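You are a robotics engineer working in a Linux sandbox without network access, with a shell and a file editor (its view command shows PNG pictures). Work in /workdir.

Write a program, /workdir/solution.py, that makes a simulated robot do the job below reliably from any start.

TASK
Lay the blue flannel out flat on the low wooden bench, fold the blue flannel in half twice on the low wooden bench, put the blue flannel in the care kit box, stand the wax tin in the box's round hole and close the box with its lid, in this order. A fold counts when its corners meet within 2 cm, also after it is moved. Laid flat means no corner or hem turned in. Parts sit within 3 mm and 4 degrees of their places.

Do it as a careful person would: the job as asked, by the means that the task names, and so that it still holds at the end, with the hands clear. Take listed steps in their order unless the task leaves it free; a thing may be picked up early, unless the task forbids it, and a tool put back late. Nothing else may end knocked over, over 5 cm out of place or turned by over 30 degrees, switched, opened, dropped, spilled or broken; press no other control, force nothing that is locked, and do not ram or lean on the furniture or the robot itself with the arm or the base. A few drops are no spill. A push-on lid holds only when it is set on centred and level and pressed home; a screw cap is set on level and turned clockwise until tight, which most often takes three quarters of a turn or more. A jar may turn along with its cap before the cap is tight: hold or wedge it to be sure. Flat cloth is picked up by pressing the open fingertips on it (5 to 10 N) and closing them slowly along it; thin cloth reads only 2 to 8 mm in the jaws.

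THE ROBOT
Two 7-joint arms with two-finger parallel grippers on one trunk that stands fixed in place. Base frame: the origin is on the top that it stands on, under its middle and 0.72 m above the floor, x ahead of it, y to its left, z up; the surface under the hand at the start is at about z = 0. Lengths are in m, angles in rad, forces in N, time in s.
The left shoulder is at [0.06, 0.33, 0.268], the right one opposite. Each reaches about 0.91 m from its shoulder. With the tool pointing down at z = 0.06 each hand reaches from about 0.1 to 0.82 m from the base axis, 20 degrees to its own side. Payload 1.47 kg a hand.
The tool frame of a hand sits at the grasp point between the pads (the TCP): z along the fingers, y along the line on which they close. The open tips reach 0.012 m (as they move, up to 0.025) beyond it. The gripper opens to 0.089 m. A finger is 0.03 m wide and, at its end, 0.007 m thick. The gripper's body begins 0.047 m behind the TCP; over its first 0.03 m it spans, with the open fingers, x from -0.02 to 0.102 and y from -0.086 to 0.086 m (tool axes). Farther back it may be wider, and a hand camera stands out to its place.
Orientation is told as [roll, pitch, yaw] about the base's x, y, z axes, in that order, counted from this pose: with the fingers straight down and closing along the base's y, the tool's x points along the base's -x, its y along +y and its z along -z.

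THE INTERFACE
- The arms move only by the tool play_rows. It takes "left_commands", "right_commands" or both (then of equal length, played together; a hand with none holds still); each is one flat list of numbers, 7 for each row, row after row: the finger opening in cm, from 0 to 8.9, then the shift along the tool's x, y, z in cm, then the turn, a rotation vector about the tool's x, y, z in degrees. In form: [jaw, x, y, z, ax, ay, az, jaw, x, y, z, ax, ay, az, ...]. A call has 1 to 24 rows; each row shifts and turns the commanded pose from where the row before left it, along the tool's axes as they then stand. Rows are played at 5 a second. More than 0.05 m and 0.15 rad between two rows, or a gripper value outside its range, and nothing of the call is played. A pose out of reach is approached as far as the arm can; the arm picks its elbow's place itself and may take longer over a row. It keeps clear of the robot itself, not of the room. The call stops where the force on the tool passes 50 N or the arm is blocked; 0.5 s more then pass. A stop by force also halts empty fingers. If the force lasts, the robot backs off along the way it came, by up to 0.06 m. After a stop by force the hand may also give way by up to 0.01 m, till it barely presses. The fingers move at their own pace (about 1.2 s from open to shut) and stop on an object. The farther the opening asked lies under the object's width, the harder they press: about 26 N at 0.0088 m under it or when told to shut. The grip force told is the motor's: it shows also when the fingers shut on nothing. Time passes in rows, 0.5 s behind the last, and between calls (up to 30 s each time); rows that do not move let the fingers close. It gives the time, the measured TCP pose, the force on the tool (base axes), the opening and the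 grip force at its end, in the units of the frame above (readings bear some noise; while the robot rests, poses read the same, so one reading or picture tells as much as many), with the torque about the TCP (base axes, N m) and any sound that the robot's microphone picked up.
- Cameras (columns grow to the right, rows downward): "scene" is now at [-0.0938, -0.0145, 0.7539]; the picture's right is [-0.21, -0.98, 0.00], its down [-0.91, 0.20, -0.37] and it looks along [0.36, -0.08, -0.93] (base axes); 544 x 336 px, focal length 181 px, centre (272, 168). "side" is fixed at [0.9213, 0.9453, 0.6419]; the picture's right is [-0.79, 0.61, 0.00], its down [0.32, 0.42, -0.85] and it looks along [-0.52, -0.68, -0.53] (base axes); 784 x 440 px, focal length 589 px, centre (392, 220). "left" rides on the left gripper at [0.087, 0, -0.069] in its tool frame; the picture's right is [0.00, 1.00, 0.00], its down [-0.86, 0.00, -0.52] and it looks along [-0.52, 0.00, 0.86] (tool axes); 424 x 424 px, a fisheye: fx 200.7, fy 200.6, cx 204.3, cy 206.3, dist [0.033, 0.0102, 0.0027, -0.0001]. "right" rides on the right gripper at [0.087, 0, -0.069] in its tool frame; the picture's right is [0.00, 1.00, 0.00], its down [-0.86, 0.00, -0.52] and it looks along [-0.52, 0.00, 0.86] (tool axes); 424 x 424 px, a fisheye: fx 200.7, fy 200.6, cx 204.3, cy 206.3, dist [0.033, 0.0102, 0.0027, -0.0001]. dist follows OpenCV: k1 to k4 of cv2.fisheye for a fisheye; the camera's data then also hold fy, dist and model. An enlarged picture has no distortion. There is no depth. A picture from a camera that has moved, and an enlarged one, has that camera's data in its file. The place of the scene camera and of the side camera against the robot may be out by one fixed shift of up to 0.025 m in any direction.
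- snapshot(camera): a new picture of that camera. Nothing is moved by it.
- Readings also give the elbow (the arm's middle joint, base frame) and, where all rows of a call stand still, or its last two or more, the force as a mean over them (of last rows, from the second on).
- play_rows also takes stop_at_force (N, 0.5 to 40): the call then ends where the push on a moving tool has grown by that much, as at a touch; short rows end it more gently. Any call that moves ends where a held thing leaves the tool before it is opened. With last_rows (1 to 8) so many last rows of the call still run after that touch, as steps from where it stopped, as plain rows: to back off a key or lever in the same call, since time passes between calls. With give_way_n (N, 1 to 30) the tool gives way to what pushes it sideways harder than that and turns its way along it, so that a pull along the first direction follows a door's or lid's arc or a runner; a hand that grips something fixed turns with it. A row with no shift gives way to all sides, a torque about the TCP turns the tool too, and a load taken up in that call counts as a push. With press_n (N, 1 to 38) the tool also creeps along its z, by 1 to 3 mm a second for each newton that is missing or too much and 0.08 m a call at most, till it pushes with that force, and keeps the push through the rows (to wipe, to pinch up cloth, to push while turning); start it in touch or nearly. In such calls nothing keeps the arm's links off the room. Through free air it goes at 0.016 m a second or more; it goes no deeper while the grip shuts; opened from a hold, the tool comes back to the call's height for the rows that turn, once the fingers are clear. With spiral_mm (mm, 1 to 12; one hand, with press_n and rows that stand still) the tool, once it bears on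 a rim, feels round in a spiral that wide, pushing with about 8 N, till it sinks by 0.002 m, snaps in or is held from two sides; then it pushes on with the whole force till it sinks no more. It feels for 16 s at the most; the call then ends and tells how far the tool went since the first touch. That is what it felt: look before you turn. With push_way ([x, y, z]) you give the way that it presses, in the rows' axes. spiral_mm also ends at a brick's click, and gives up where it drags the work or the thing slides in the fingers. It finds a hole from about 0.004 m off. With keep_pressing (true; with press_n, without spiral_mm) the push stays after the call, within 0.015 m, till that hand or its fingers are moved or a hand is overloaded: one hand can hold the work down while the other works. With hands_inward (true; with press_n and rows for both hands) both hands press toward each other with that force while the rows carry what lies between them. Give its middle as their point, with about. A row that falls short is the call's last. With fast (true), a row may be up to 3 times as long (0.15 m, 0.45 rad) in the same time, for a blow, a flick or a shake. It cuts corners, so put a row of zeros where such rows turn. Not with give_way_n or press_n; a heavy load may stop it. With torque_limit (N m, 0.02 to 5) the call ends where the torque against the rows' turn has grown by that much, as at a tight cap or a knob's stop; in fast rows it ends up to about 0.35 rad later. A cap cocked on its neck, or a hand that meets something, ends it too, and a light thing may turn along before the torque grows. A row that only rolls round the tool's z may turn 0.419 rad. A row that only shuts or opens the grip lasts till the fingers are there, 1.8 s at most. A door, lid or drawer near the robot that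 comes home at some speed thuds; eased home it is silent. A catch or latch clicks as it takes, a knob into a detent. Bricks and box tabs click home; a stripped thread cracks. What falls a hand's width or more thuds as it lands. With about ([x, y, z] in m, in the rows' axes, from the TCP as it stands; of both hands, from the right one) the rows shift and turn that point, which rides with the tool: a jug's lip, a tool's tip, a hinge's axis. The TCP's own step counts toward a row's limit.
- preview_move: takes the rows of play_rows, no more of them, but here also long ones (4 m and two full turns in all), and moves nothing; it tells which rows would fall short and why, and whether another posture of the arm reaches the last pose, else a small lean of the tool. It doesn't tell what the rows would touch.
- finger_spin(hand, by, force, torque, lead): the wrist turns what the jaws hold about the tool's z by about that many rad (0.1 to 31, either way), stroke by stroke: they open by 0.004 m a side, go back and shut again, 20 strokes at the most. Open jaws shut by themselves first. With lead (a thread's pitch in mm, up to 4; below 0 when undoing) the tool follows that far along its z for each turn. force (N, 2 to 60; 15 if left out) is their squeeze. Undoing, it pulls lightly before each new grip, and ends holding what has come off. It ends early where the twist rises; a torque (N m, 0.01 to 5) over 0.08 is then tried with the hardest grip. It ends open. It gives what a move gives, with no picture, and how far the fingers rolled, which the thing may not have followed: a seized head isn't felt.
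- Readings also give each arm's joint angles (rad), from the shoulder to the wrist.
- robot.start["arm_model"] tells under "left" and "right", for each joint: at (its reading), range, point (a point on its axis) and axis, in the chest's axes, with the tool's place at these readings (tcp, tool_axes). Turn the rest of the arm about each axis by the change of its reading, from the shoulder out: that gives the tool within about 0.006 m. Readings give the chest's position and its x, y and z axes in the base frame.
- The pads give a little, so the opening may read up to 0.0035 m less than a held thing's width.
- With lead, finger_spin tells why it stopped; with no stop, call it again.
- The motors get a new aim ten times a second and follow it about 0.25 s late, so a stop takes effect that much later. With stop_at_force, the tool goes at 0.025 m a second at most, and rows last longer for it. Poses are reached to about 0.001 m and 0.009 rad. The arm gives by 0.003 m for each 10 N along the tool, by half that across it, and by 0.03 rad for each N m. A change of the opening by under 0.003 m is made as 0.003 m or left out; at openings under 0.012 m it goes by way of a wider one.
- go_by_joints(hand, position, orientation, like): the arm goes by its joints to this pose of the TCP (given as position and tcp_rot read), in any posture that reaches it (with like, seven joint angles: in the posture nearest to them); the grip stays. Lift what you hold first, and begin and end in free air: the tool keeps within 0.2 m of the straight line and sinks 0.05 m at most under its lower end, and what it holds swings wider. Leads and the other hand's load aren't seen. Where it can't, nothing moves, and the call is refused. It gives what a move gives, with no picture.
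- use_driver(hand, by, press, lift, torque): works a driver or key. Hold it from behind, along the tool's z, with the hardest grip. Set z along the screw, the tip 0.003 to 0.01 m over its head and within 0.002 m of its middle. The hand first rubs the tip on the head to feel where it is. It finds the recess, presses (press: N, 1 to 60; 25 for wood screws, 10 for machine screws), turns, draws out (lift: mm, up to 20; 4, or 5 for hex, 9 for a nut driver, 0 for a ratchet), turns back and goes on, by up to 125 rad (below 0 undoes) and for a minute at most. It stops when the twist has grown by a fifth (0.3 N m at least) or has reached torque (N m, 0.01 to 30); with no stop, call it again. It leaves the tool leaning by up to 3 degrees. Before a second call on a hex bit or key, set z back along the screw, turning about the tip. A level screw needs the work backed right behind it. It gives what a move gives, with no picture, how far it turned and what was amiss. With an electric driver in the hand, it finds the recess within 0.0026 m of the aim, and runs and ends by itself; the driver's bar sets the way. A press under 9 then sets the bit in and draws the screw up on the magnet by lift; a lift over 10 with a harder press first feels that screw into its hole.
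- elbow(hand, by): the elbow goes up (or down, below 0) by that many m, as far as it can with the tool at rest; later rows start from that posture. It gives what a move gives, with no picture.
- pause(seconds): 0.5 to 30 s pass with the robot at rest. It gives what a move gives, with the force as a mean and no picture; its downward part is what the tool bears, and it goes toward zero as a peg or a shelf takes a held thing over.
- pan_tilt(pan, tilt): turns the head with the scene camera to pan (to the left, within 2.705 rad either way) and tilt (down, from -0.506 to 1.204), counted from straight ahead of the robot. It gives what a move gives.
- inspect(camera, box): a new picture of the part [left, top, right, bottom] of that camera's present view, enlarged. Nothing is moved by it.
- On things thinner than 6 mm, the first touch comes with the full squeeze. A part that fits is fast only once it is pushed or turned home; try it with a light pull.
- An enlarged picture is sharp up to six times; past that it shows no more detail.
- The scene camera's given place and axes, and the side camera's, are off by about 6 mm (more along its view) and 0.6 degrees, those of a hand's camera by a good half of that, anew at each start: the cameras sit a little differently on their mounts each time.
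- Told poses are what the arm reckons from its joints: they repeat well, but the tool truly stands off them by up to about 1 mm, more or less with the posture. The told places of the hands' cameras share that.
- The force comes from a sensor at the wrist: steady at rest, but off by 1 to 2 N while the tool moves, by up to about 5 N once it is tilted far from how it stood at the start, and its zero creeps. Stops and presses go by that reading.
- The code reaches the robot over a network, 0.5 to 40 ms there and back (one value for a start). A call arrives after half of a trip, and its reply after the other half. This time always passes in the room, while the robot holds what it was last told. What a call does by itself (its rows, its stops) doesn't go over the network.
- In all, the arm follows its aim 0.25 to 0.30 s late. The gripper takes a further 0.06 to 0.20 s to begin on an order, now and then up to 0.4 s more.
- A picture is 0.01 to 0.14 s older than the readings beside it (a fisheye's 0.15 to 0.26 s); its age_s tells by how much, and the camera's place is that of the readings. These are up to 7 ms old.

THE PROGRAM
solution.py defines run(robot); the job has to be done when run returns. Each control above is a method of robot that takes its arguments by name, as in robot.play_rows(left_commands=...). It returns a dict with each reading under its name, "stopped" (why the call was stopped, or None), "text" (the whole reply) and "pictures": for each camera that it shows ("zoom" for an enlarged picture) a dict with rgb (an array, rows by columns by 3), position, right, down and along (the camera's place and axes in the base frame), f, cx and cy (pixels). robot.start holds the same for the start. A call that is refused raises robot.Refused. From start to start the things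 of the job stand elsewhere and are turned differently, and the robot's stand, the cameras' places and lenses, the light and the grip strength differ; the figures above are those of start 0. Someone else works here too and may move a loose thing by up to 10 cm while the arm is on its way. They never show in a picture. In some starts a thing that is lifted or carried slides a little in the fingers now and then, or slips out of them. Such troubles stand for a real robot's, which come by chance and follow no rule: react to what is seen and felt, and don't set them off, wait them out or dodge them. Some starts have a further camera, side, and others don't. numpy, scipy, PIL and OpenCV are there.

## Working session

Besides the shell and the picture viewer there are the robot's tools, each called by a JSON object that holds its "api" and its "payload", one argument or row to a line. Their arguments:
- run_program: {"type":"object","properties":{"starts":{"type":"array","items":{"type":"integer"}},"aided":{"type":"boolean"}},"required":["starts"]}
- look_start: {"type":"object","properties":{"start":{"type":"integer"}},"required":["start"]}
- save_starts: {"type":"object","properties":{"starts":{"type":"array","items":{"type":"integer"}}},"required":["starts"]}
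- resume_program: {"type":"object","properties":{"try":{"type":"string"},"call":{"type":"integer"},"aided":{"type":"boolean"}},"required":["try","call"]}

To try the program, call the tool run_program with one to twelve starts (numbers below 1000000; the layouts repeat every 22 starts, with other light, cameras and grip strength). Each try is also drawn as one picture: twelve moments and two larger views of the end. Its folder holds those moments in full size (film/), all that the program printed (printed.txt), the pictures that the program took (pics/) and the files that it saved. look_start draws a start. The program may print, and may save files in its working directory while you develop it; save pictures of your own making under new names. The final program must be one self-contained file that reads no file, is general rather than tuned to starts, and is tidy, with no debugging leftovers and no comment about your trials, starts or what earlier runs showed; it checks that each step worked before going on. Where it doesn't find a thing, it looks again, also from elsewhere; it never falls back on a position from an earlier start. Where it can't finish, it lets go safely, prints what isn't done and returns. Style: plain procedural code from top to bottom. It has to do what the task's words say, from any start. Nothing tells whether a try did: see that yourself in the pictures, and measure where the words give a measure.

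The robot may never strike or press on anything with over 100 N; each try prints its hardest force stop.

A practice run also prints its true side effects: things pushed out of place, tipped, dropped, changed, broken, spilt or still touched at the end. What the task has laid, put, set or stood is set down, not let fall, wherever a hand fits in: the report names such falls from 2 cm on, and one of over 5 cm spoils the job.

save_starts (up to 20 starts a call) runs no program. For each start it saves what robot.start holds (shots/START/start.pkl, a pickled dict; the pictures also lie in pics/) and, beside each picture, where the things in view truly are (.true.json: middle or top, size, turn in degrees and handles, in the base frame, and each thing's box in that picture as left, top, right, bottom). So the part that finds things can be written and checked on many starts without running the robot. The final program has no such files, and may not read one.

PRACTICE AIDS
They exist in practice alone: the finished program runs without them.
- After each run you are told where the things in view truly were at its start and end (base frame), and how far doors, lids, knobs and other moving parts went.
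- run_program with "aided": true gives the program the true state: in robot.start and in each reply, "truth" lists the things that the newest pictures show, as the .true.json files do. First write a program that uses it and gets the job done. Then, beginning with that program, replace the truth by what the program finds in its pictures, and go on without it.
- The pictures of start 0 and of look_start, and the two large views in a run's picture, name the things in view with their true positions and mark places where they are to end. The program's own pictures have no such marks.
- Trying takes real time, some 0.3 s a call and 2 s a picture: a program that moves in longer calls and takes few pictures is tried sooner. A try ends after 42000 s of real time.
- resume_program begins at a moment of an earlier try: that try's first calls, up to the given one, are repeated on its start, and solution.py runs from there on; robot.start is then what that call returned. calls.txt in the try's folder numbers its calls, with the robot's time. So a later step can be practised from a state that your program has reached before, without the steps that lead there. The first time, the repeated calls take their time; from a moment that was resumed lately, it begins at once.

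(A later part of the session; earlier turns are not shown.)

```bash
cd /workdir; cat src/head.py src/clothvis.py src/find.py src/e7.py
```

```text
from itertools import combinations, permutations, product

import cv2
import numpy as np
from scipy.ndimage import gaussian_filter1d, map_coordinates, maximum_filter1d
from scipy.optimize import least_squares
from scipy.spatial.transform import Rotation as Rot

HALF_PX = 0.5
HANDS = ("left", "right")
SHOULDER = {"left": np.array([0.06, 0.33]), "right": np.array([0.06, -0.33])}
FINGERS_DOWN = np.diag([-1.0, 1.0, -1.0])
TIP = 0.025                      # the shut fingertips lie this far beyond the TCP
OPEN = 0.089
SIDE = 0.295                     # of the square flannel
ABSENT = 9.0                     # the height, in a plan, of a hand that is not there yet

ROBOT = {}                       # the robot and its newest readings
JAW = {"left": OPEN, "right": OPEN}
AT = {}                          # where the things were last seen


class Trouble(Exception):
    """A step that could not be finished."""

# ---------------------------------------------------------------- seeing the flannel

def tints(image):
    """Logarithms of green to red and of blue to green: colour, whatever the brightness."""
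    image = cv2.GaussianBlur(image, (0, 0), 0.8) + 3
    return np.log(image[..., 1] / image[..., 0]), np.log(image[..., 2] / image[..., 1])


def cloth_mask(image, valid, least_blue):
    """The flannel in a top view: the bluish patch that holds the most plain blue."""
    green, blue = tints(image)
    core = valid & (blue > 0.03) & (green + blue > 0.15) & (image[..., 2] > 25)
    loose = (valid & (blue > least_blue) & (green + blue > -0.12)).astype(np.uint8)
    count, labels = cv2.connectedComponents(cv2.morphologyEx(loose, cv2.MORPH_OPEN, np.ones((2, 2))) & loose, connectivity=4)
    votes = np.bincount(labels[core], minlength=count)
    votes[0] = 0
    if votes.max() < 300:
        return np.zeros_like(loose)
    mask = cv2.dilate((labels == votes.argmax()).astype(np.uint8), np.ones((3, 3))) & loose
    outlines = cv2.findContours(mask, cv2.RETR_EXTERNAL, cv2.CHAIN_APPROX_NONE)[0]
    return cv2.drawContours(np.zeros_like(mask), [max(outlines, key=cv2.contourArea)], -1, 1, cv2.FILLED)


def outline_of(mask, points):
    """The outline of a mask in the base frame, counter-clockwise, a point every millimetre."""
    cells = max(cv2.findContours(mask, cv2.RETR_EXTERNAL, cv2.CHAIN_APPROX_NONE)[0], key=len)[:, 0]
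    line = gaussian_filter1d(points[cells[:, 1], cells[:, 0], :2], 1.0, axis=0, mode="wrap")
    if cross(line, np.roll(line, -1, 0)).sum() < 0:
        line = line[::-1]
    line = np.vstack([line, line[:1]])
    run = np.r_[0, np.cumsum(np.linalg.norm(np.diff(line, axis=0), axis=1))]
    at = np.arange(0, run[-1], 0.001)
    return np.stack([np.interp(at, run, line[:, 0]), np.interp(at, run, line[:, 1])], 1)


def cross(a, b):
    return a[..., 0] * b[..., 1] - a[..., 1] * b[..., 0]


def unit(v):
    return np.asarray(v, float) / (np.linalg.norm(v) + 1e-12)


def fit_line(points):
    """Middle, direction (from the first point to the last) and scatter of a run of points."""
    middle = points.mean(0)
    _, spread, axes = np.linalg.svd(points - middle, full_matrices=False)
    return middle, axes[0] * np.sign(axes[0] @ (points[-1] - points[0])), spread[1] / np.sqrt(len(points))


def meet(p, d, q, e):
    return p + d * cross(q - p, e) / (cross(d, e) + 1e-12)


def cloth_view(pic, centre, half=0.3, z=0.002):
    """What one picture shows of the flannel, or None."""
    image, valid, points = top_view(pic, centre, half, z)
    least_blue = -0.13
    if "box" in AT:
        least_blue = np.where(point_gaps(points[..., :2], footprint("box")) < 0.004, 0.06, least_blue)
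    mask = cloth_mask(image, valid, least_blue)
    if mask.sum() < 3000:
        return None
    outline = outline_of(mask, points)
    cells = np.round((outline - points[0, 0, :2]) / 0.001).astype(int).clip(0, len(mask) - 1)
    rim = cv2.erode(valid.astype(np.uint8), np.ones((7, 7)), borderValue=0)[cells[:, 0], cells[:, 1]] == 0
    return {"pic": pic, "eye": frame(pic)[0], "mask": mask, "points": points, "outline": outline, "rim": rim,
            "whole": not rim.any(), "area": mask.sum() * 1e-6, "centre": points[mask > 0][:, :2].mean(0)}


def straight_run(line, k, way):
    """The outline as it leaves its point k one way: a place on it, its direction, and for how many millimetres it is straight."""
    middle, direction, _ = fit_line(line[(k + way * np.arange(3, 17)) % len(line)])
    for length in range(20, 64, 4):
        longer = fit_line(line[(k + way * np.arange(3, length + 1)) % len(line)])
        if longer[2] > 0.0006 + 4e-6 * length:
            return middle, direction, length - 4
        if length <= 32:
            middle, direction, _ = longer
    return middle, direction, 60


def tips_of(view):
    """The pointed places of the outline, each with the two hems that leave it, counter-clockwise first."""
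    line = view["outline"]
    back, ahead = line - np.roll(line, 9, 0), np.roll(line, -9, 0) - line
    turn = np.arctan2(cross(back, ahead), (back * ahead).sum(1))
    tips = []
    for k in np.flatnonzero((turn > 0.65) & (turn == maximum_filter1d(turn, 17, mode="wrap")) & ~view["rim"]):
        (p, d, run_d), (q, e, run_e) = straight_run(line, k, 1), straight_run(line, k, -1)
        point, angle = meet(p, d, q, e), np.degrees(np.arccos(np.clip(d @ e, -1, 1)))
        blunt = np.linalg.norm(point - line[k])
        doubt = max(angle - 95, 0) / 25 + 600 * min(blunt, 0.01) - min(run_d, run_e) / 60
        tips.append({"point": point if blunt < 0.008 else line[k], "hems": np.array([d, e]), "runs": (run_d, run_e), "doubt": doubt, "eye": view["eye"]})
    return tips


def crossing(eyes, points):
    """Where the rays from these eyes through these points of the bench meet, and by how much they miss each other."""
    ways = np.c_[points, np.full(len(points), 0.002)] - eyes
    ways /= np.linalg.norm(ways, axis=1)[:, None]
    across = np.eye(3) - ways[:, :, None] * ways[:, None]
    point = np.linalg.solve(across.sum(0) + np.diag([0, 0, 1e-4]), np.einsum("kij,kj->i", across, eyes))
    return point, np.linalg.norm(np.einsum("kij,kj->ki", across, point - eyes), axis=1).max()


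def likely_corners(views):
    """The tips that several views show, the least doubtful first: a true corner lies on the bench, square and with straight
    hems, and the end of a fold doesn't."""
    groups = []
    for tip in sorted((tip for view in views for tip in tips_of(view)), key=lambda tip: tip["doubt"]):
        for group in groups:
            if (np.linalg.norm(group[0]["point"] - tip["point"]) < 0.014 and unit(group[0]["hems"].sum(0)) @ unit(tip["hems"].sum(0)) > 0.7
                    and not any(np.allclose(known["eye"], tip["eye"]) for known in group)):
                group.append(tip)
                break
        else:
            groups.append([tip])
    corners = []
    for group in (group for group in groups if len(group) > 1):
        every = {key: np.array([tip[key] for tip in group]) for key in group[0]}
        point, miss = crossing(every["eye"], every["point"])
        doubt = np.median(every["doubt"]) + 250 * np.clip(point[2], 0.002, 0.014) + 500 * miss + len(views) - len(group) - 1
        corners.append({"point": point[:2], "hems": np.array([unit(hem) for hem in np.median(every["hems"], 0)]),
                        "runs": np.median(every["runs"], 0), "doubt": doubt})
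    return sorted(corners, key=lambda corner: corner["doubt"])


def neighbours(corners, outline):
    """Pairs of corners that one hem may join, the likeliest first; each corner's side tells which of its hems that is."""
    line = gaussian_filter1d(outline, 4.0, axis=0, mode="wrap")
    at = [np.linalg.norm(line - corner["point"], axis=1).argmin() for corner in corners]
    pairs = []
    for (a, start), (b, end) in permutations(zip(corners, at), 2):
        count, chord = (end - start) % len(line), b["point"] - a["point"]
        path = np.vstack([a["point"], np.roll(line, -start, 0)[:count + 1], b["point"]])
        length, apart = np.linalg.norm(np.diff(path, axis=0), axis=1).sum(), np.linalg.norm(chord)
        straight = ramp(apart, 0.22, 0.27) * ramp(np.abs(cross(unit(chord), path - a["point"])).max(), 0.035, 0.015)
        passed = sum(max(3.5 - corner["doubt"], 0) for corner, k in zip(corners, at) if 15 < (k - start) % len(line) < count - 15)
        misfit = max(length - 0.305, 0) * 60 + max(0.22 - length, 0) * 30 + max(apart - 0.3, 0) * 200
        pairs.append((a["doubt"] + b["doubt"] + misfit + passed - 3 * straight, dict(a, side=0), dict(b, side=1)))
    return sorted(pairs, key=lambda pair: pair[0])


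def frame_of(view):
    """The corners of the smallest rectangle round the outline, counter-clockwise."""
    rough = cv2.boxPoints(cv2.minAreaRect((view["outline"] * 1000).astype(np.float32))).astype(float) / 1000
    return rough if cross(rough[1] - rough[0], rough[2] - rough[1]) > 0 else rough[::-1]


def corners_of(view):
    """The four tips of a flannel that lies squarely, counter-clockwise."""
    line, rough, corners = view["outline"], frame_of(view), []
    for k in range(4):
        way = unit(unit(rough[k] - rough[k - 1]) + unit(rough[k] - rough[k - 3]))
        far = line @ way
        tip = line[far > far.max() - 0.002].mean(0)
        corners.append(tip + way * (far.max() + 0.0013 - tip @ way))
    return np.array(corners)


def bluntness(view):
    """How far the outline stays, at its worst corner, from where the two edges next to that corner would meet."""
    line, rough, gaps = view["outline"], frame_of(view), []
    for k in range(4):
        ways = [unit(rough[k - 3] - rough[k]), unit(rough[k - 1] - rough[k])]
        edges = []
        for way, inward in (ways, ways[::-1]):
            along, inside = (line - rough[k]) @ way, (line - rough[k]) @ inward
            near = (along > 0.018) & (along < 0.07) & (inside < np.minimum(0.8 * along, 0.035))
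            edges += fit_line(line[near])[:2] if near.sum() > 15 else (rough[k], way)
        gaps.append(np.linalg.norm(line - meet(*edges), axis=1).min())
    return max(gaps)


def side_lengths(corners):
    return np.linalg.norm(np.roll(corners, -1, 0) - corners, axis=1)


def squarely(view):
    """Whether the outline has four corners and not much besides."""
    return bluntness(view) < 0.012 and inside(corners_of(view), view["outline"]) > -0.032


def folds_shown(view, lenient=False):
    """How many neat folds the outline tells of: 0 where the flannel lies flat, None where it is neither flat nor neatly folded."""
    sides, share, gap = np.sort(side_lengths(corners_of(view))), view["area"] / SIDE**2, bluntness(view)
    short, long = np.sort(side_lengths(frame_of(view))[:2])
    log("shape", "share %.3f" % share, sides, "rect %.3f %.3f gap %.4f" % (short, long, gap))
    if share > 0.965 and sides[0] > 0.286 - 0.004 * lenient and gap < 0.006:
        return 0
    if 0.47 < share and short < 0.157 and 0.29 < sides[2] and long < 0.31 and gap < 0.01:
        return 1
    if 0.235 < share and long < 0.166 and gap < 0.012:
        return 2
    return None

# ---------------------------------------------------------------- looking for things

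SWEEPS = ([(0.69, 0.27), (0.47, 0.05), (0.25, -0.17)], [(0.3, 0.45), (0.55, -0.05), (0.22, 0.02)])
MIDDLE = np.array([0.45, 0.05])


def sweep(k):
    """Pictures of the whole bench, from high up."""
    TAG[0] = "sweep"
    return [look_down(xy, 0.42, -2.4, ahead=0.04) for xy in SWEEPS[k % 2]]


def guess(name, pics, centre, half):
    """A thing's place in these pictures, or None. The lid may lie on the bench, on the box or against it."""
    rough, fit, heights = {"box": (rough_box, fit_box, [RIM]), "lid": (rough_lid, fit_lid, [LID_TOP, LID_SEATED, 0.03]),
                           "tin": (rough_tin, fit_rings, [TIN_TOP, TIN_TOP + 0.01])}[name]
    best, most = None, -1.0
    for z in heights:
        place = rough(pics, centre, half, z)
        if place is not None:
            place, share = fit(pics, place)
            best, most = (place, share) if share > most else (best, most)
        if most > 0.7:
            break
    return best, most


def search(name, pics=None):
    """The rough place of a thing, wherever on the bench it is."""
    for k in range(4):
        pics = pics or sweep(k)
        if name == "flannel":
            views = [view for view in (cloth_view(pic, pic["position"], 0.45) for pic in pics) if view]
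            place = max(views, key=lambda view: view["area"] * (1 + view["whole"]))["centre"] if views else None
        else:
            place = guess(name, pics, MIDDLE, 0.55)[0]
        if place is not None:
            return place
        pics = None
    raise Trouble("the %s is nowhere to be seen" % name)


def locate(name, yaw=None):
    """Measures the box, the lid or the tin from above; returns that picture."""
    for k in range(5):
        TAG[0] = name
        pic = look_down(AT[name], 0.22 if name == "tin" else 0.33, yaw, aside=(0, 0, 0.03, -0.03, 0)[k])
        place, share = guess(name, [pic], AT[name], 0.3)
        if place is None or (k == 2 and share < 0.4):
            AT[name] = search(name)
            continue
        moved, AT[name] = np.linalg.norm(place[:2] - AT[name][:2]), place
        check(name, place, share)
        if moved < 0.03 and share > (0.5 if k < 3 else 0.25):
            return pic
    raise Trouble("could not measure the " + name)


def margin_round(outline, margin):
    out = outline - outline.mean(0)
    return np.c_[outline + margin * out / np.linalg.norm(out, axis=1)[:, None], np.zeros(len(out))]


def see_flannel(height):
    """A view of the whole flannel from above, from an enlarged picture if that shows it whole."""
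    for _ in range(5):
        TAG[0] = "flannel"
        z = 0.012 if "box" in AT and point_gaps(AT["flannel"], footprint("box")) < 0 else 0.002
        view = cloth_view(look_down(AT["flannel"], height), AT["flannel"], z=z)
        if view is None:
            AT["flannel"] = search("flannel")
            continue
        AT["flannel"] = (view["outline"].min(0) + view["outline"].max(0)) / 2
        if view["whole"]:
            TAG[0] = "zoom"
            close = cloth_view(enlarged(view["pic"], margin_round(view["outline"], 0.02)), AT["flannel"], z=z)
            return close if close and close["whole"] else view
        height = min(height + 0.06, 0.45)
    raise Trouble("could not see the whole flannel")


def circle(hand, outline, enlarge=True):
    """Plain and enlarged pictures of what lies within an outline, from up to four sides."""
    centre, radius = cv2.minEnclosingCircle(outline.astype(np.float32))
    centre, height = np.array(centre), np.clip(2 * radius + 0.05, 0.28, 0.4)
    turns = angle_of(centre - SHOULDER[hand]) - 1.0 - 0.95 * np.arange(4)
    plain, close = [], []
    for yaw, ahead, aside, higher in zip(turns, (0.07, 0.04, 0.03, 0.08), (0.06, -0.06, 0.06, -0.06), (0.04, 0, 0, 0.04)):
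        p = look_pose(hand, centre, height + higher, yaw, ahead, aside)
        if holds(other(hand)) and route_gap([(hand, p)]) < 0.015:
            continue
        TAG[0] = "survey"
        plain.append(look_from(hand, p))
        TAG[0] = "close"
        if enlarge:
            close.append(enlarged(plain[-1], margin_round(outline, 0.02)))
    if not MOUNT[hand].any():
        calibrate(hand, ROBOT["bench pictures"] + plain, centre)
        ROBOT["bench pictures"] += plain
    return plain, close


def corners_around(hand, outline):
    """The likely corners of the flannel within an outline, and the flannel's own outline."""
    plain, close = ([view for view in (cloth_view(pic, outline.mean(0), 0.32) for pic in pics) if view] for pics in circle(hand, outline))
    if not plain:
        raise Trouble("the flannel is not where it was")
    corners = likely_corners(close)
    note_corners(corners)
    return corners, max(plain, key=lambda view: view["area"] * (1 + view["whole"]))["outline"]


def find_things(pics):
    for name in ("box", "lid", "tin"):
        AT[name] = search(name, pics)
        check(name, AT[name], 1)


def survey():
    """Finds all four things, and how the left camera sits on its hand."""
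    pics = sweep(0)
    learn_bench(pics)
    ROBOT["bench pictures"] = list(pics)
    AT["flannel"] = search("flannel", pics)
    for k in range(3):
        circle("left", rectangle(AT["flannel"] + 0.1 * np.sign(k) * heading(2.5 * k), 0, (0.2, 0.2)), enlarge=False)
        if MOUNT["left"].any():
            return find_things(pics)
    raise Trouble("could not find how the camera sits on the hand")

ORDER = XORDER

def run(robot):
    ROBOT.update(robot.start, robot=robot)
    k = int(np.argmin(np.linalg.norm(np.array(ORDER) - robot.start["left_position"], axis=1)))
    V.update({"inset": 0.013, "inside": (0.022, 0.032, 0.045)[k // 4], "limit": 400, "go on": 0, "tries": 4, "hemward": 0.75, "start": (0.009, 0.015)[k // 2 % 2], "most": 0.0075,
              "aim": (0, -0.003, -0.006)[k % 3], "bias1": 0.0, "tip": 0.55, "bias2": 0.0,
              "opens": ((0.07, 0.08, 0.045), (0.045, 0.07, 0.08))[k % 2]})
    V.update(XVAR)
    log(k, V); print("k", k)
    failed = False
    for part in (survey, pack_flannel, lambda: persist(place_tin, "tin"), lambda: failed or persist(place_lid, "lid")):
        try:
            part()
        except Trouble as e:
            note_trouble(e); free_hands(); failed = True; V["tries"] = 2
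            if part is pack_flannel and not V.get("go on"): break
        except Exception:
            log(traceback.format_exc()); STAT.append(traceback.format_exc()[-150:])
            free_hands(); break
        STAT.append("@%.0f\n" % ROBOT["clock"])
        if ROBOT["clock"] > V["limit"] + 20: break
    travel({})
    log("STAT", *STAT)
    print("real", round(time.time() - T0))
```

```bash
cd /workdir; cat src/motion.py src/plan.py
```

```text
# ---------------------------------------------------------------- moving
# A pose is [x, y, z, yaw, lean x, lean y, opening]: the place of the shut fingertips, the unwrapped turn about the
# vertical, a lean as a level rotation vector, and the finger opening.

STILL = np.array([0.003, 0.003, 0.003, 0.02, 0.02, 0.02])


def call(name, **arguments):
    try:
        reply = getattr(ROBOT["robot"], name)(**arguments)
    except ROBOT["robot"].Refused as refusal:
        raise Trouble("refused: %s" % refusal)
    ROBOT.update(reply)
    note_call(name)
    return reply


def other(hand):
    return HANDS[hand == "left"]


def heading(angle):
    return np.stack([np.cos(angle), np.sin(angle)], -1)


def angle_of(v):
    return np.arctan2(v[..., 1], v[..., 0])


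def wrap(angle, period=2 * np.pi):
    return (angle + period / 2) % period - period / 2


def left_of(v):
    return np.stack([-v[..., 1], v[..., 0]], -1)


def pose(xy, z, yaw, jaw, toward=(0.0, 0.0)):
    """toward: the level direction that the wrist leans to, as long as the lean in rad."""
    xy, toward = np.asarray(xy, float), np.asarray(toward)
    return np.stack(np.broadcast_arrays(xy[..., 0], xy[..., 1], z, yaw, -toward[..., 1], toward[..., 0], jaw), -1)


def toward_of(p):
    return -left_of(p[..., 4:6])


def tool_axes(p):
    return (Rot.from_rotvec([p[4], p[5], 0]) * Rot.from_euler("z", p[3])).as_matrix() @ FINGERS_DOWN


def pose_of(tip, axes, about, jaw):
    """The pose of fingertips with these tool axes, its yaw within half a turn of about."""
    lean = np.cross([0, 0, 1.0], -axes[:, 2])
    lean = unit(lean) * np.arctan2(np.linalg.norm(lean), -axes[2, 2])
    upright = Rot.from_rotvec(-lean).as_matrix() @ axes @ FINGERS_DOWN
    return np.r_[tip, about + wrap(angle_of(upright[:2, 0]) - about), lean[:2], jaw]


def measured(hand):
    axes = Rot.from_euler("xyz", ROBOT[hand + "_tcp_rot"]).as_matrix() @ FINGERS_DOWN
    tip = np.array(ROBOT[hand + "_position"]) + TIP * axes[:, 2]
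    wrist = ROBOT[hand + "_joint angles"][6] * (1 if hand == "left" else -1)
    return pose_of(tip, axes, angle_of(tip[:2] - SHOULDER[hand]) - np.pi + wrist, JAW[hand])


def width(hand):
    return ROBOT[hand + "_grip_width"]


def holds(hand):
    return JAW[hand] == 0 and width(hand) > 0.0008


def must(stopped):
    if stopped:
        raise Trouble(stopped)


def changed(p, xy=None, z=None, yaw=None, jaw=None, toward=None):
    return pose(p[:2] if xy is None else xy, p[2] if z is None else z, p[3] if yaw is None else yaw,
                p[6] if jaw is None else jaw, toward_of(p) if toward is None else toward)


def play(tracks, **options):
    """Plays rows of poses, one list for each hand that moves."""
    rows = {}
    for hand, track in tracks.items():
        track = [measured(hand)] + list(track)
        axes = [tool_axes(p) for p in track]
        tcp = [p[:3] - TIP * a[:, 2] for p, a in zip(track, axes)]
        rows[hand] = [[np.clip(track[k + 1][6], 0, OPEN) * 100, *(axes[k].T @ (tcp[k + 1] - tcp[k]) * 100),
                       *Rot.from_matrix(axes[k].T @ axes[k + 1]).as_rotvec(degrees=True)] for k in range(len(track) - 1)]
    for first in range(0, len(rows[hand]), 24):
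        part = {hand: np.round(r[first:first + 24], 4) for hand, r in rows.items()}
        reply = call("play_rows", **{hand + "_commands": r.ravel().tolist() for hand, r in part.items()}, **options)
        JAW.update({hand: r[-1, 0] / 100 for hand, r in part.items()})
        if reply["stopped"]:
            log("stopped", reply["stopped"])
            return reply["stopped"]
    for hand, track in tracks.items():
        if np.linalg.norm((measured(hand) - track[-1])[:3]) > 0.012 and "press_n" not in options:
            log("fell short", hand, track[-1], reply["text"])
            return "the %s hand fell short" % hand
    return None


def move(paths, step=0.04, turn=0.13, jaw_step=1.0, rest=0, **options):
    """Moves one hand or both through the given poses in straight lines; tells why it was stopped, if it was."""
    paths = {hand: np.vstack([measured(hand), path]) for hand, path in paths.items()}
    tracks = {hand: [] for hand in paths}
    steps = np.broadcast_to(step, len(next(iter(paths.values()))) - 1)
    for k, length in enumerate(steps):
        count = 1
        for path in paths.values():
            d = path[k + 1] - path[k]
            count = max(count, np.linalg.norm(d[:3]) / length, np.linalg.norm(d[3:6]) / turn, abs(d[6]) / jaw_step)
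        count = int(np.ceil(count - 1e-6))
        for hand, path in paths.items():
            tracks[hand] += list(np.linspace(path[k], path[k + 1], count + 1)[1:])
    return play({hand: track + track[-1:] * rest for hand, track in tracks.items()}, **options)


def segment_gap(a, b, c, d):
    """Distance between the segments ab and cd; below zero where they cross."""
    def to_segment(p, s, t):
        along = np.clip(((p - s) * (t - s)).sum(-1) / (((t - s) ** 2).sum(-1) + 1e-12), 0, 1)
        return np.linalg.norm(p - s - along[..., None] * (t - s), axis=-1)
    gap = np.minimum(np.minimum(to_segment(a, c, d), to_segment(b, c, d)), np.minimum(to_segment(c, a, b), to_segment(d, a, b)))
    crossing = (cross(b - a, c - a) * cross(b - a, d - a) < 0) & (cross(d - c, a - c) * cross(d - c, b - c) < 0)
    return np.where(crossing, -gap, gap)


def reach_room(hand, xy, leaning=0.0):
    """How far inside its working range a hand is at this place: upright, or reaching that much farther by leaning."""
    out = np.linalg.norm(xy - SHOULDER[hand], axis=-1)
    return np.min([0.71 + leaning - out, out - 0.25, np.linalg.norm(xy - SHOULDER[other(hand)], axis=-1) - 0.19, np.linalg.norm(xy, axis=-1) - 0.16], 0)


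def pair_room(left, right):
    apart = segment_gap(SHOULDER["left"], left, SHOULDER["right"], right) - 0.10
    return np.minimum(np.minimum(reach_room("left", left), reach_room("right", right)), apart)


def hand_balls(hand, p):
    """Balls that enclose a hand and its forearm: centres and radii."""
    linkage = 0.025 + p[6] / 2
    local = np.array([[0, 0, -0.015, 0.02], [0, linkage, -0.06, 0.02], [0, -linkage, -0.06, 0.02], [0, 0.02, -0.1, 0.04],
                      [0, -0.02, -0.1, 0.04], [0, 0.02, -0.14, 0.04], [0, -0.02, -0.14, 0.04], [0, 0, -0.2, 0.047], [0, 0, -0.26, 0.05],
                      [0.094, 0, -0.11, 0.025], [0.06, 0, -0.135, 0.015], [-0.036, 0, -0.125, 0.023]])
    centres = p[:3] + local[:, :3] @ tool_axes(p).T
    back = np.r_[SHOULDER[hand], 0.55] - centres[8]
    forearm = centres[8] + np.outer([0.076, 0.15, 0.22, 0.29], unit(back))
    return np.vstack([centres, forearm]), np.r_[local[:, 3], [0.058] * 4]


def hands_gap(left, right):
    (a, ra), (b, rb) = hand_balls("left", left), hand_balls("right", right)
    return (np.linalg.norm(a[:, None] - b[None], axis=-1) - ra[:, None] - rb[None]).min()


def way_gap(left, right):
    """The least gap between the hands along two paths that are followed together."""
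    return min(hands_gap(a, b) for k in range(len(left) - 1)
               for a, b in zip(np.linspace(left[k], left[k + 1], 9), np.linspace(right[k], right[k + 1], 9)))


def wrist_turn(hand, p):
    """About how far the last joint is turned from its middle in a pose."""
    out = p[..., :2] - SHOULDER[hand]
    return p[..., 3] - angle_of(out) + np.pi - 1.6 * cross(out, toward_of(p)) / np.linalg.norm(out, axis=-1)


def wrist_room(hand, path):
    """How far the wrist stays from the ends of its turn along a path."""
    return 3.05 - np.abs(wrist_turn(hand, np.asarray(path))).max()


def leaned(hand, p):
    """The pose with the wrist leaned toward the shoulder as far as the reach asks."""
    out = p[:2] - SHOULDER[hand]
    short = np.linalg.norm(out) - (0.056 + np.sqrt(0.649**2 - (p[2] + 0.004) ** 2))
    return p if short <= 0 else changed(p, toward=-unit(out) * min(short / 0.24, 0.6))


def within_reach(hand, p):
    wrist = p[:3] - 0.325 * tool_axes(p)[:, 2]
    return np.hypot(np.linalg.norm(wrist[:2] - SHOULDER[hand]) - 0.076, wrist[2] - 0.321) < 0.645


def turned(path, by):
    return np.asarray(path) + [0, 0, 0, by, 0, 0, 0]


def best_turn(hand, path, period=np.pi):
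    """The path with the hand turned by whole periods so that the wrist has room and least to turn."""
    now = measured(hand)[3]
    choices = [turned(path, k * period) for k in range(-8, 9)]
    return min(choices, key=lambda c: abs(np.atleast_2d(c)[0, 3] - now) - 30 * min(wrist_room(hand, c) - 0.4, 0))


def best_turns(paths):
    """As best_turn for two hands, which also have to keep clear of each other; None where they can't. A hand that holds
    something stays turned as it is."""
    choices = {hand: [c for c in (turned(paths[hand], k * np.pi) for k in ([0] if holds(hand) else range(-5, 6))) if wrist_room(hand, c) > 0.1]
               for hand in HANDS}
    best, least = None, np.inf
    for left, right in product(choices["left"], choices["right"]):
        gap = way_gap(left, right)
        cost = -300 * min(gap - 0.025, 0) + sum(abs(c[0, 3] - measured(hand)[3]) - 20 * min(wrist_room(hand, c) - 0.4, 0)
                                                for hand, c in zip(HANDS, (left, right)))
        if gap > 0.004 and cost < least:
            best, least = {"left": left, "right": right}, cost
    return best


def within_turn(hand, xy, yaw):
    toward = angle_of(xy - SHOULDER[hand])
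    return np.clip(yaw, toward - 5.6, toward - 0.65)


def parked(hand):
    xy, now = SHOULDER[hand] + 0.33 * heading(-0.6 if hand == "right" else 0.45), measured(hand)
    return pose(xy, 0.2, within_turn(hand, xy, now[3]), now[6])


def arc(hand, start, end):
    """About the poses that a hand passes when its joints turn evenly from one pose to the other."""
    path, out = np.linspace(start, end, 12), np.array([start[:2], end[:2]]) - SHOULDER[hand]
    path[:, :2] = SHOULDER[hand] + np.linspace(*np.linalg.norm(out, axis=1), 12)[:, None] * heading(np.linspace(*angle_of(out), 12))
    return path


def go(hand, p):
    """Brings a hand to a pose by its joints, with the elbow above the line from the shoulder to the hand."""
    if (np.abs(p - measured(hand))[:6] < STILL).all() and abs(ROBOT[hand + "_joint angles"][2]) < 0.2:
        return
    axes, out, sign = tool_axes(p), angle_of(p[:2] - SHOULDER[hand]), -1 if hand == "left" else 1
    try:
        stopped = call("go_by_joints", hand=hand, position=(p[:3] - TIP * axes[:, 2]).tolist(),
                       orientation=Rot.from_matrix(axes @ FINGERS_DOWN).as_euler("xyz").tolist(),
                       like=[sign * out, 0.1, 0, 2.1, 0, 0.9, sign * (out - p[3] - np.pi)])["stopped"]
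    except Trouble as refusal:
        log("refused", hand, p, refusal)
        STAT.append("refused")
        stopped = move({hand: arc(hand, measured(hand), changed(p, jaw=JAW[hand]))[1:]})
    if stopped:
        raise Trouble("the %s hand was stopped on its way: %s" % (hand, stopped))


def route_gap(route):
    """The least gap between the hands when they go to these poses one after the other."""
    at, least = {hand: measured(hand) for hand in HANDS}, np.inf
    for hand, goal in route:
        for at[hand] in arc(hand, at[hand], goal)[1:]:
            least = min(least, hands_gap(at["left"], at["right"]))
    return least


def travel(goals):
    """Brings hands to new poses, well above the bench and clear of each other. An empty hand that has no goal steps aside."""
    goals = {**{hand: parked(hand) for hand in HANDS if not holds(hand)}, **goals}
    legs, aside = list(goals.items()), [(hand, parked(hand)) for hand in goals]
    routes = [before + after for before in ([], aside[:1], aside[1:], aside, aside[::-1]) for after in (legs, legs[::-1])]
    now = {hand: measured(hand) for hand in HANDS}
    last = hands_gap(*({**now, **goals}[hand] for hand in HANDS))
    route = max(routes, key=lambda route: min(route_gap(route), 0.03, last - 0.002))
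    if route_gap(route) < min(0.0, hands_gap(now["left"], now["right"]) - 0.002):
        raise Trouble("the hands would meet")
    for hand, goal in route:
        go(hand, goal)


def picture(camera, box=None):
    reply = call("snapshot", camera=camera) if box is None else call("inspect", camera=camera, box=[int(v) for v in box])
    pic = dict(reply["pictures"][camera if box is None else "zoom"], camera=camera)
    note_picture(pic)
    return pic


def enlarged(pic, points):
    """A new, enlarged picture of the part of a camera's present view that holds these points."""
    uv = project(pic, points)
    size = np.clip(np.ptp(uv, axis=0).max(), 72, 420)
    corner = np.clip((uv.min(0) + uv.max(0) - size) / 2, 0, 423 - size)
    return picture(pic["camera"], [*corner, *(corner.astype(int) + int(size))])


def look_pose(hand, xy, height, yaw, ahead=None, aside=0.0):
    """The pose that holds the hand's camera at this height with the place that far ahead of it and to its left, or as near
    to that as the robot's own body allows."""
    ahead = 0.13 * height if ahead is None else ahead
    xy = xy + (0.087 - ahead) * heading(yaw) - aside * left_of(heading(yaw))
    for post, least in ((np.zeros(2), 0.17), (SHOULDER[other(hand)], 0.23), (SHOULDER[hand], 0.25)):
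        xy = post + unit(xy - post) * max(np.linalg.norm(xy - post), least)
    return leaned(hand, pose(xy, height - 0.094, within_turn(hand, xy, yaw), OPEN))


def look_from(hand, p):
    travel({hand: p})
    play({hand: [changed(measured(hand), jaw=OPEN)]})
    return picture(hand)


def look_down(xy, height, yaw=None, **offsets):
    """A picture from the left hand above a place."""
    xy = np.asarray(xy, float)[:2]
    yaw = within_turn("left", xy, measured("left")[3] if yaw is None else yaw)
    return look_from("left", look_pose("left", xy, height, yaw, **offsets))

# ---------------------------------------------------------------- where to work

def rectangle(centre, yaw, size):
    """Corners, counter-clockwise."""
    a, b = heading(yaw) * size[0] / 2, left_of(heading(yaw)) * size[1] / 2
    return np.asarray(centre)[..., None, :2] + np.stack([a + b, b - a, -a - b, a - b], -2)


def outside(shape, other):
    """How far the points of other lie beyond the best-parting edge of a convex, counter-clockwise shape."""
    edges = np.roll(shape, -1, -2) - shape
    edges = edges / np.linalg.norm(edges, axis=-1, keepdims=True)
    return cross(other[..., None, :, :] - shape[..., :, None, :], edges[..., :, None, :]).min(-1).max(-1)


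def inside(shape, other):
    """How far all points of other lie within a convex, counter-clockwise shape."""
    edges = np.roll(shape, -1, 0) - shape
    return (cross(edges[:, None], other[..., None, :, :] - shape[:, None]) / np.linalg.norm(edges, axis=1)[:, None]).min((-2, -1))


def shapes_gap(a, b):
    return np.maximum(outside(a, b), outside(b, a))


def footprint(name):
    return rectangle(AT[name], AT[name][2], BOX)


def things():
    """The outlines of all that stands on the bench but the flannel."""
    return [footprint("box"), footprint("lid"), rectangle(AT["tin"], 0, (2 * TIN_RADIUS,) * 2), rectangle((0, 0), 0, (0.18, 0.12)),
            *(rectangle(SHOULDER[hand], 0, (0.13, 0.13)) for hand in HANDS)]


def clearance(shapes):
    """How far convex shapes stay from the things on the bench, and inside the part of it that those things mark out."""
    bench = cv2.convexHull(np.vstack(things()).astype(np.float32))[:, 0].astype(float)
    return np.min([0.02 + inside(bench, shapes)] + [shapes_gap(shapes, thing) for thing in things()], 0)


def finger_room(p):
    """The gap between the fingers of a hand that stands on the bench and the things on it."""
    return min(shapes_gap(rectangle(p, p[3], (0.03, p[6] + 0.02)), thing) for thing in things())


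def point_gaps(points, shape):
    """How far each point lies outside a convex, counter-clockwise shape."""
    return outside(shape, points[..., None, :])


def places(yaws):
    """A grid of places in front of the robot, each with all these directions."""
    x, y, yaw = (g.ravel() for g in np.meshgrid(np.arange(0.24, 0.56, 0.01), np.arange(-0.3, 0.31, 0.01), yaws))
    return np.stack([x, y], 1), heading(yaw)


def work_place(trailing):
    """Where to lay the flannel: its middle and the direction from the right hand to the left. trailing is +1 where the
    flannel is to lie to the left of that direction, else -1."""
    centre, along = places(np.radians(np.arange(0, 181, 7.5)))
    across = along * SIDE / 2
    ahead = left_of(across)
    front, rear = (1.3, 1.0) if trailing > 0 else (1.0, 1.3)
    room = clearance(centre[:, None] + np.stack([across + front * ahead, front * ahead - across, -across - rear * ahead, across - rear * ahead], 1))
    back = trailing * ahead
    arms = np.min([pair_room(centre + 0.9 * across + k * back, centre - 0.9 * across + k * back) for k in (1.5, -0.9)], 0)
    for hand, sign in zip(HANDS, (1, -1)):
        arms = np.minimum(arms, 0.665 - np.linalg.norm(centre + 0.9 * sign * across + 1.5 * back - SHOULDER[hand], axis=1))
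    best = (np.minimum(room, arms + 0.015) + 0.1 * np.minimum(arms, 0.05) + 0.1 * np.minimum(room, 0.05)).argmax()
    log("work place", centre[best], along[best], "room", room[best], "arms", arms[best])
    return centre[best], along[best]


def drag_end(hand, anchor, start):
    """Where a hand can drag the flannel to, away from the anchor, so that it trails over free bench within the other hand's reach."""
    way = heading(np.radians(np.arange(0, 360, 5)))
    end, tail, side = anchor + 0.37 * way, anchor + 0.1 * way, 0.07 * left_of(way)
    room = clearance(np.stack([end + side, tail + side, tail - side, end - side], 1))
    arms = pair_room(end, tail) if hand == "left" else pair_room(tail, end)
    best = (np.minimum(np.minimum(room, arms), 0.03) - 0.05 * np.linalg.norm(end - start, axis=1)).argmax()
    log("drag end", hand, anchor, end[best], room[best], arms[best])
    return end[best]


def spun(vectors, turn):
    vectors = np.asarray(vectors)
    return vectors[..., :1] * heading(turn) + vectors[..., 1:] * left_of(heading(turn))


def arm_room(paths, period):
    """The room for both arms and wrists along paths, given by stop and by choice. The hands may be turned by whole periods."""
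    rooms = [pair_room(*(paths[hand][..., :2] + 0.3 * toward_of(paths[hand]) for hand in HANDS)).min(0)]
    for hand, path in paths.items():
        turns = wrist_turn(hand, path)
        rooms.append(0.12 * (2.85 - np.ptp(turns, axis=0) / 2 - np.abs(wrap((turns.max(0) + turns.min(0)) / 2, period))))
    return np.min(rooms, 0)


def side_by_side(ends, across):
    """The grips for the second fold, at the two long edges of the doubled flannel. The hands turn their cameras away from
    each other and lean outward, so that the pads' outer corners bear on the edges."""
    return {hand: pose(ends[hand] - 0.017 * sign * across, 0.012, angle_of(-sign * across), 0.045, 0.25 * sign * across) for hand, sign in zip(HANDS, (1, -1))}


def second_room(middle, across):
    """The room for the grips of the second fold; across leads from the right hand to the left."""
    grips = side_by_side({"left": middle + SIDE / 4 * across, "right": middle - SIDE / 4 * across}, across)
    return arm_room({hand: grip[None] for hand, grip in grips.items()}, 2 * np.pi)


def before_second(middle, way):
    """How well a first fold that lies here suits the second."""
    return np.minimum(np.maximum(second_room(middle, way), second_room(middle, -way)), 0.025)


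def way_into_box():
    """The middle of the felt, and the way to it over the box's near wall."""
    forward = heading(AT["box"][2])
    return AT["box"][:2] - 0.035 * left_of(forward), forward * np.sign(forward @ AT["box"][:2])


def before_box(middle, way):
    """How well a second fold that lies here suits being drawn into the box by its crease."""
    felt, forward = way_into_box()
    return 0.15 * np.minimum(((felt - 0.17 * forward - middle) * way).sum(-1), 0.08) + 0.015 * way @ forward


def crease_ahead(grips):
    """How far ahead of the middle of a fold the fingertips lay it down: the gathered ridge lies down beyond them."""
    return SIDE / 4 + 0.0145 - grips["left"][6] / 2


def landing_place(grips, landing, outlook):
    """Where to lay a fold down: its middle, the way from there to its crease, and how far the hands turn meanwhile."""
    pivot, across = (grips["left"][:2] + grips["right"][:2]) / 2, grips["left"][:2] - grips["right"][:2]
    turns = angle_of(across) + np.radians(np.arange(-67.5, 68, 7.5))
    middle, way = places(np.r_[turns - np.pi / 2, turns + np.pi / 2])
    turn, length = wrap(angle_of(left_of(way)) - angle_of(across), np.pi), np.linalg.norm(across) + 0.03
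    paths = {hand: np.array([np.broadcast_to(grip, (len(turn), 7))] + [
        pose(middle + (crease_ahead(grips) - behind) * way + spun(grip[:2] - pivot, turn), z, grip[3] + turn, 0, spun(toward_of(grip), turn) + tip * way)
        for behind, z, tip in (landing[0], (-0.03, 0.01, landing[-1][2]))]) for hand, grip in grips.items()}
    rooms = np.array([clearance(rectangle(middle - 0.01 * way, angle_of(way), (0.2, length))),
                      shapes_gap(rectangle(middle + 0.1 * way, angle_of(way), (0.14, length)), footprint("box")),
                      arm_room(paths, 2 * np.pi if length < 0.2 else np.pi)])
    best = (2 * np.minimum(rooms.min(0), 0.02) + 0.1 * np.minimum(rooms, 0.06).sum(0) + outlook(middle, way) - 0.003 * np.abs(turn)).argmax()
    log("landing", middle[best], "way %.0f turn %.0f" % (np.degrees(angle_of(way[best])), np.degrees(turn[best])), rooms[:, best], outlook(middle[best], way[best]).round(3))
    return middle[best], way[best], turn[best]
```

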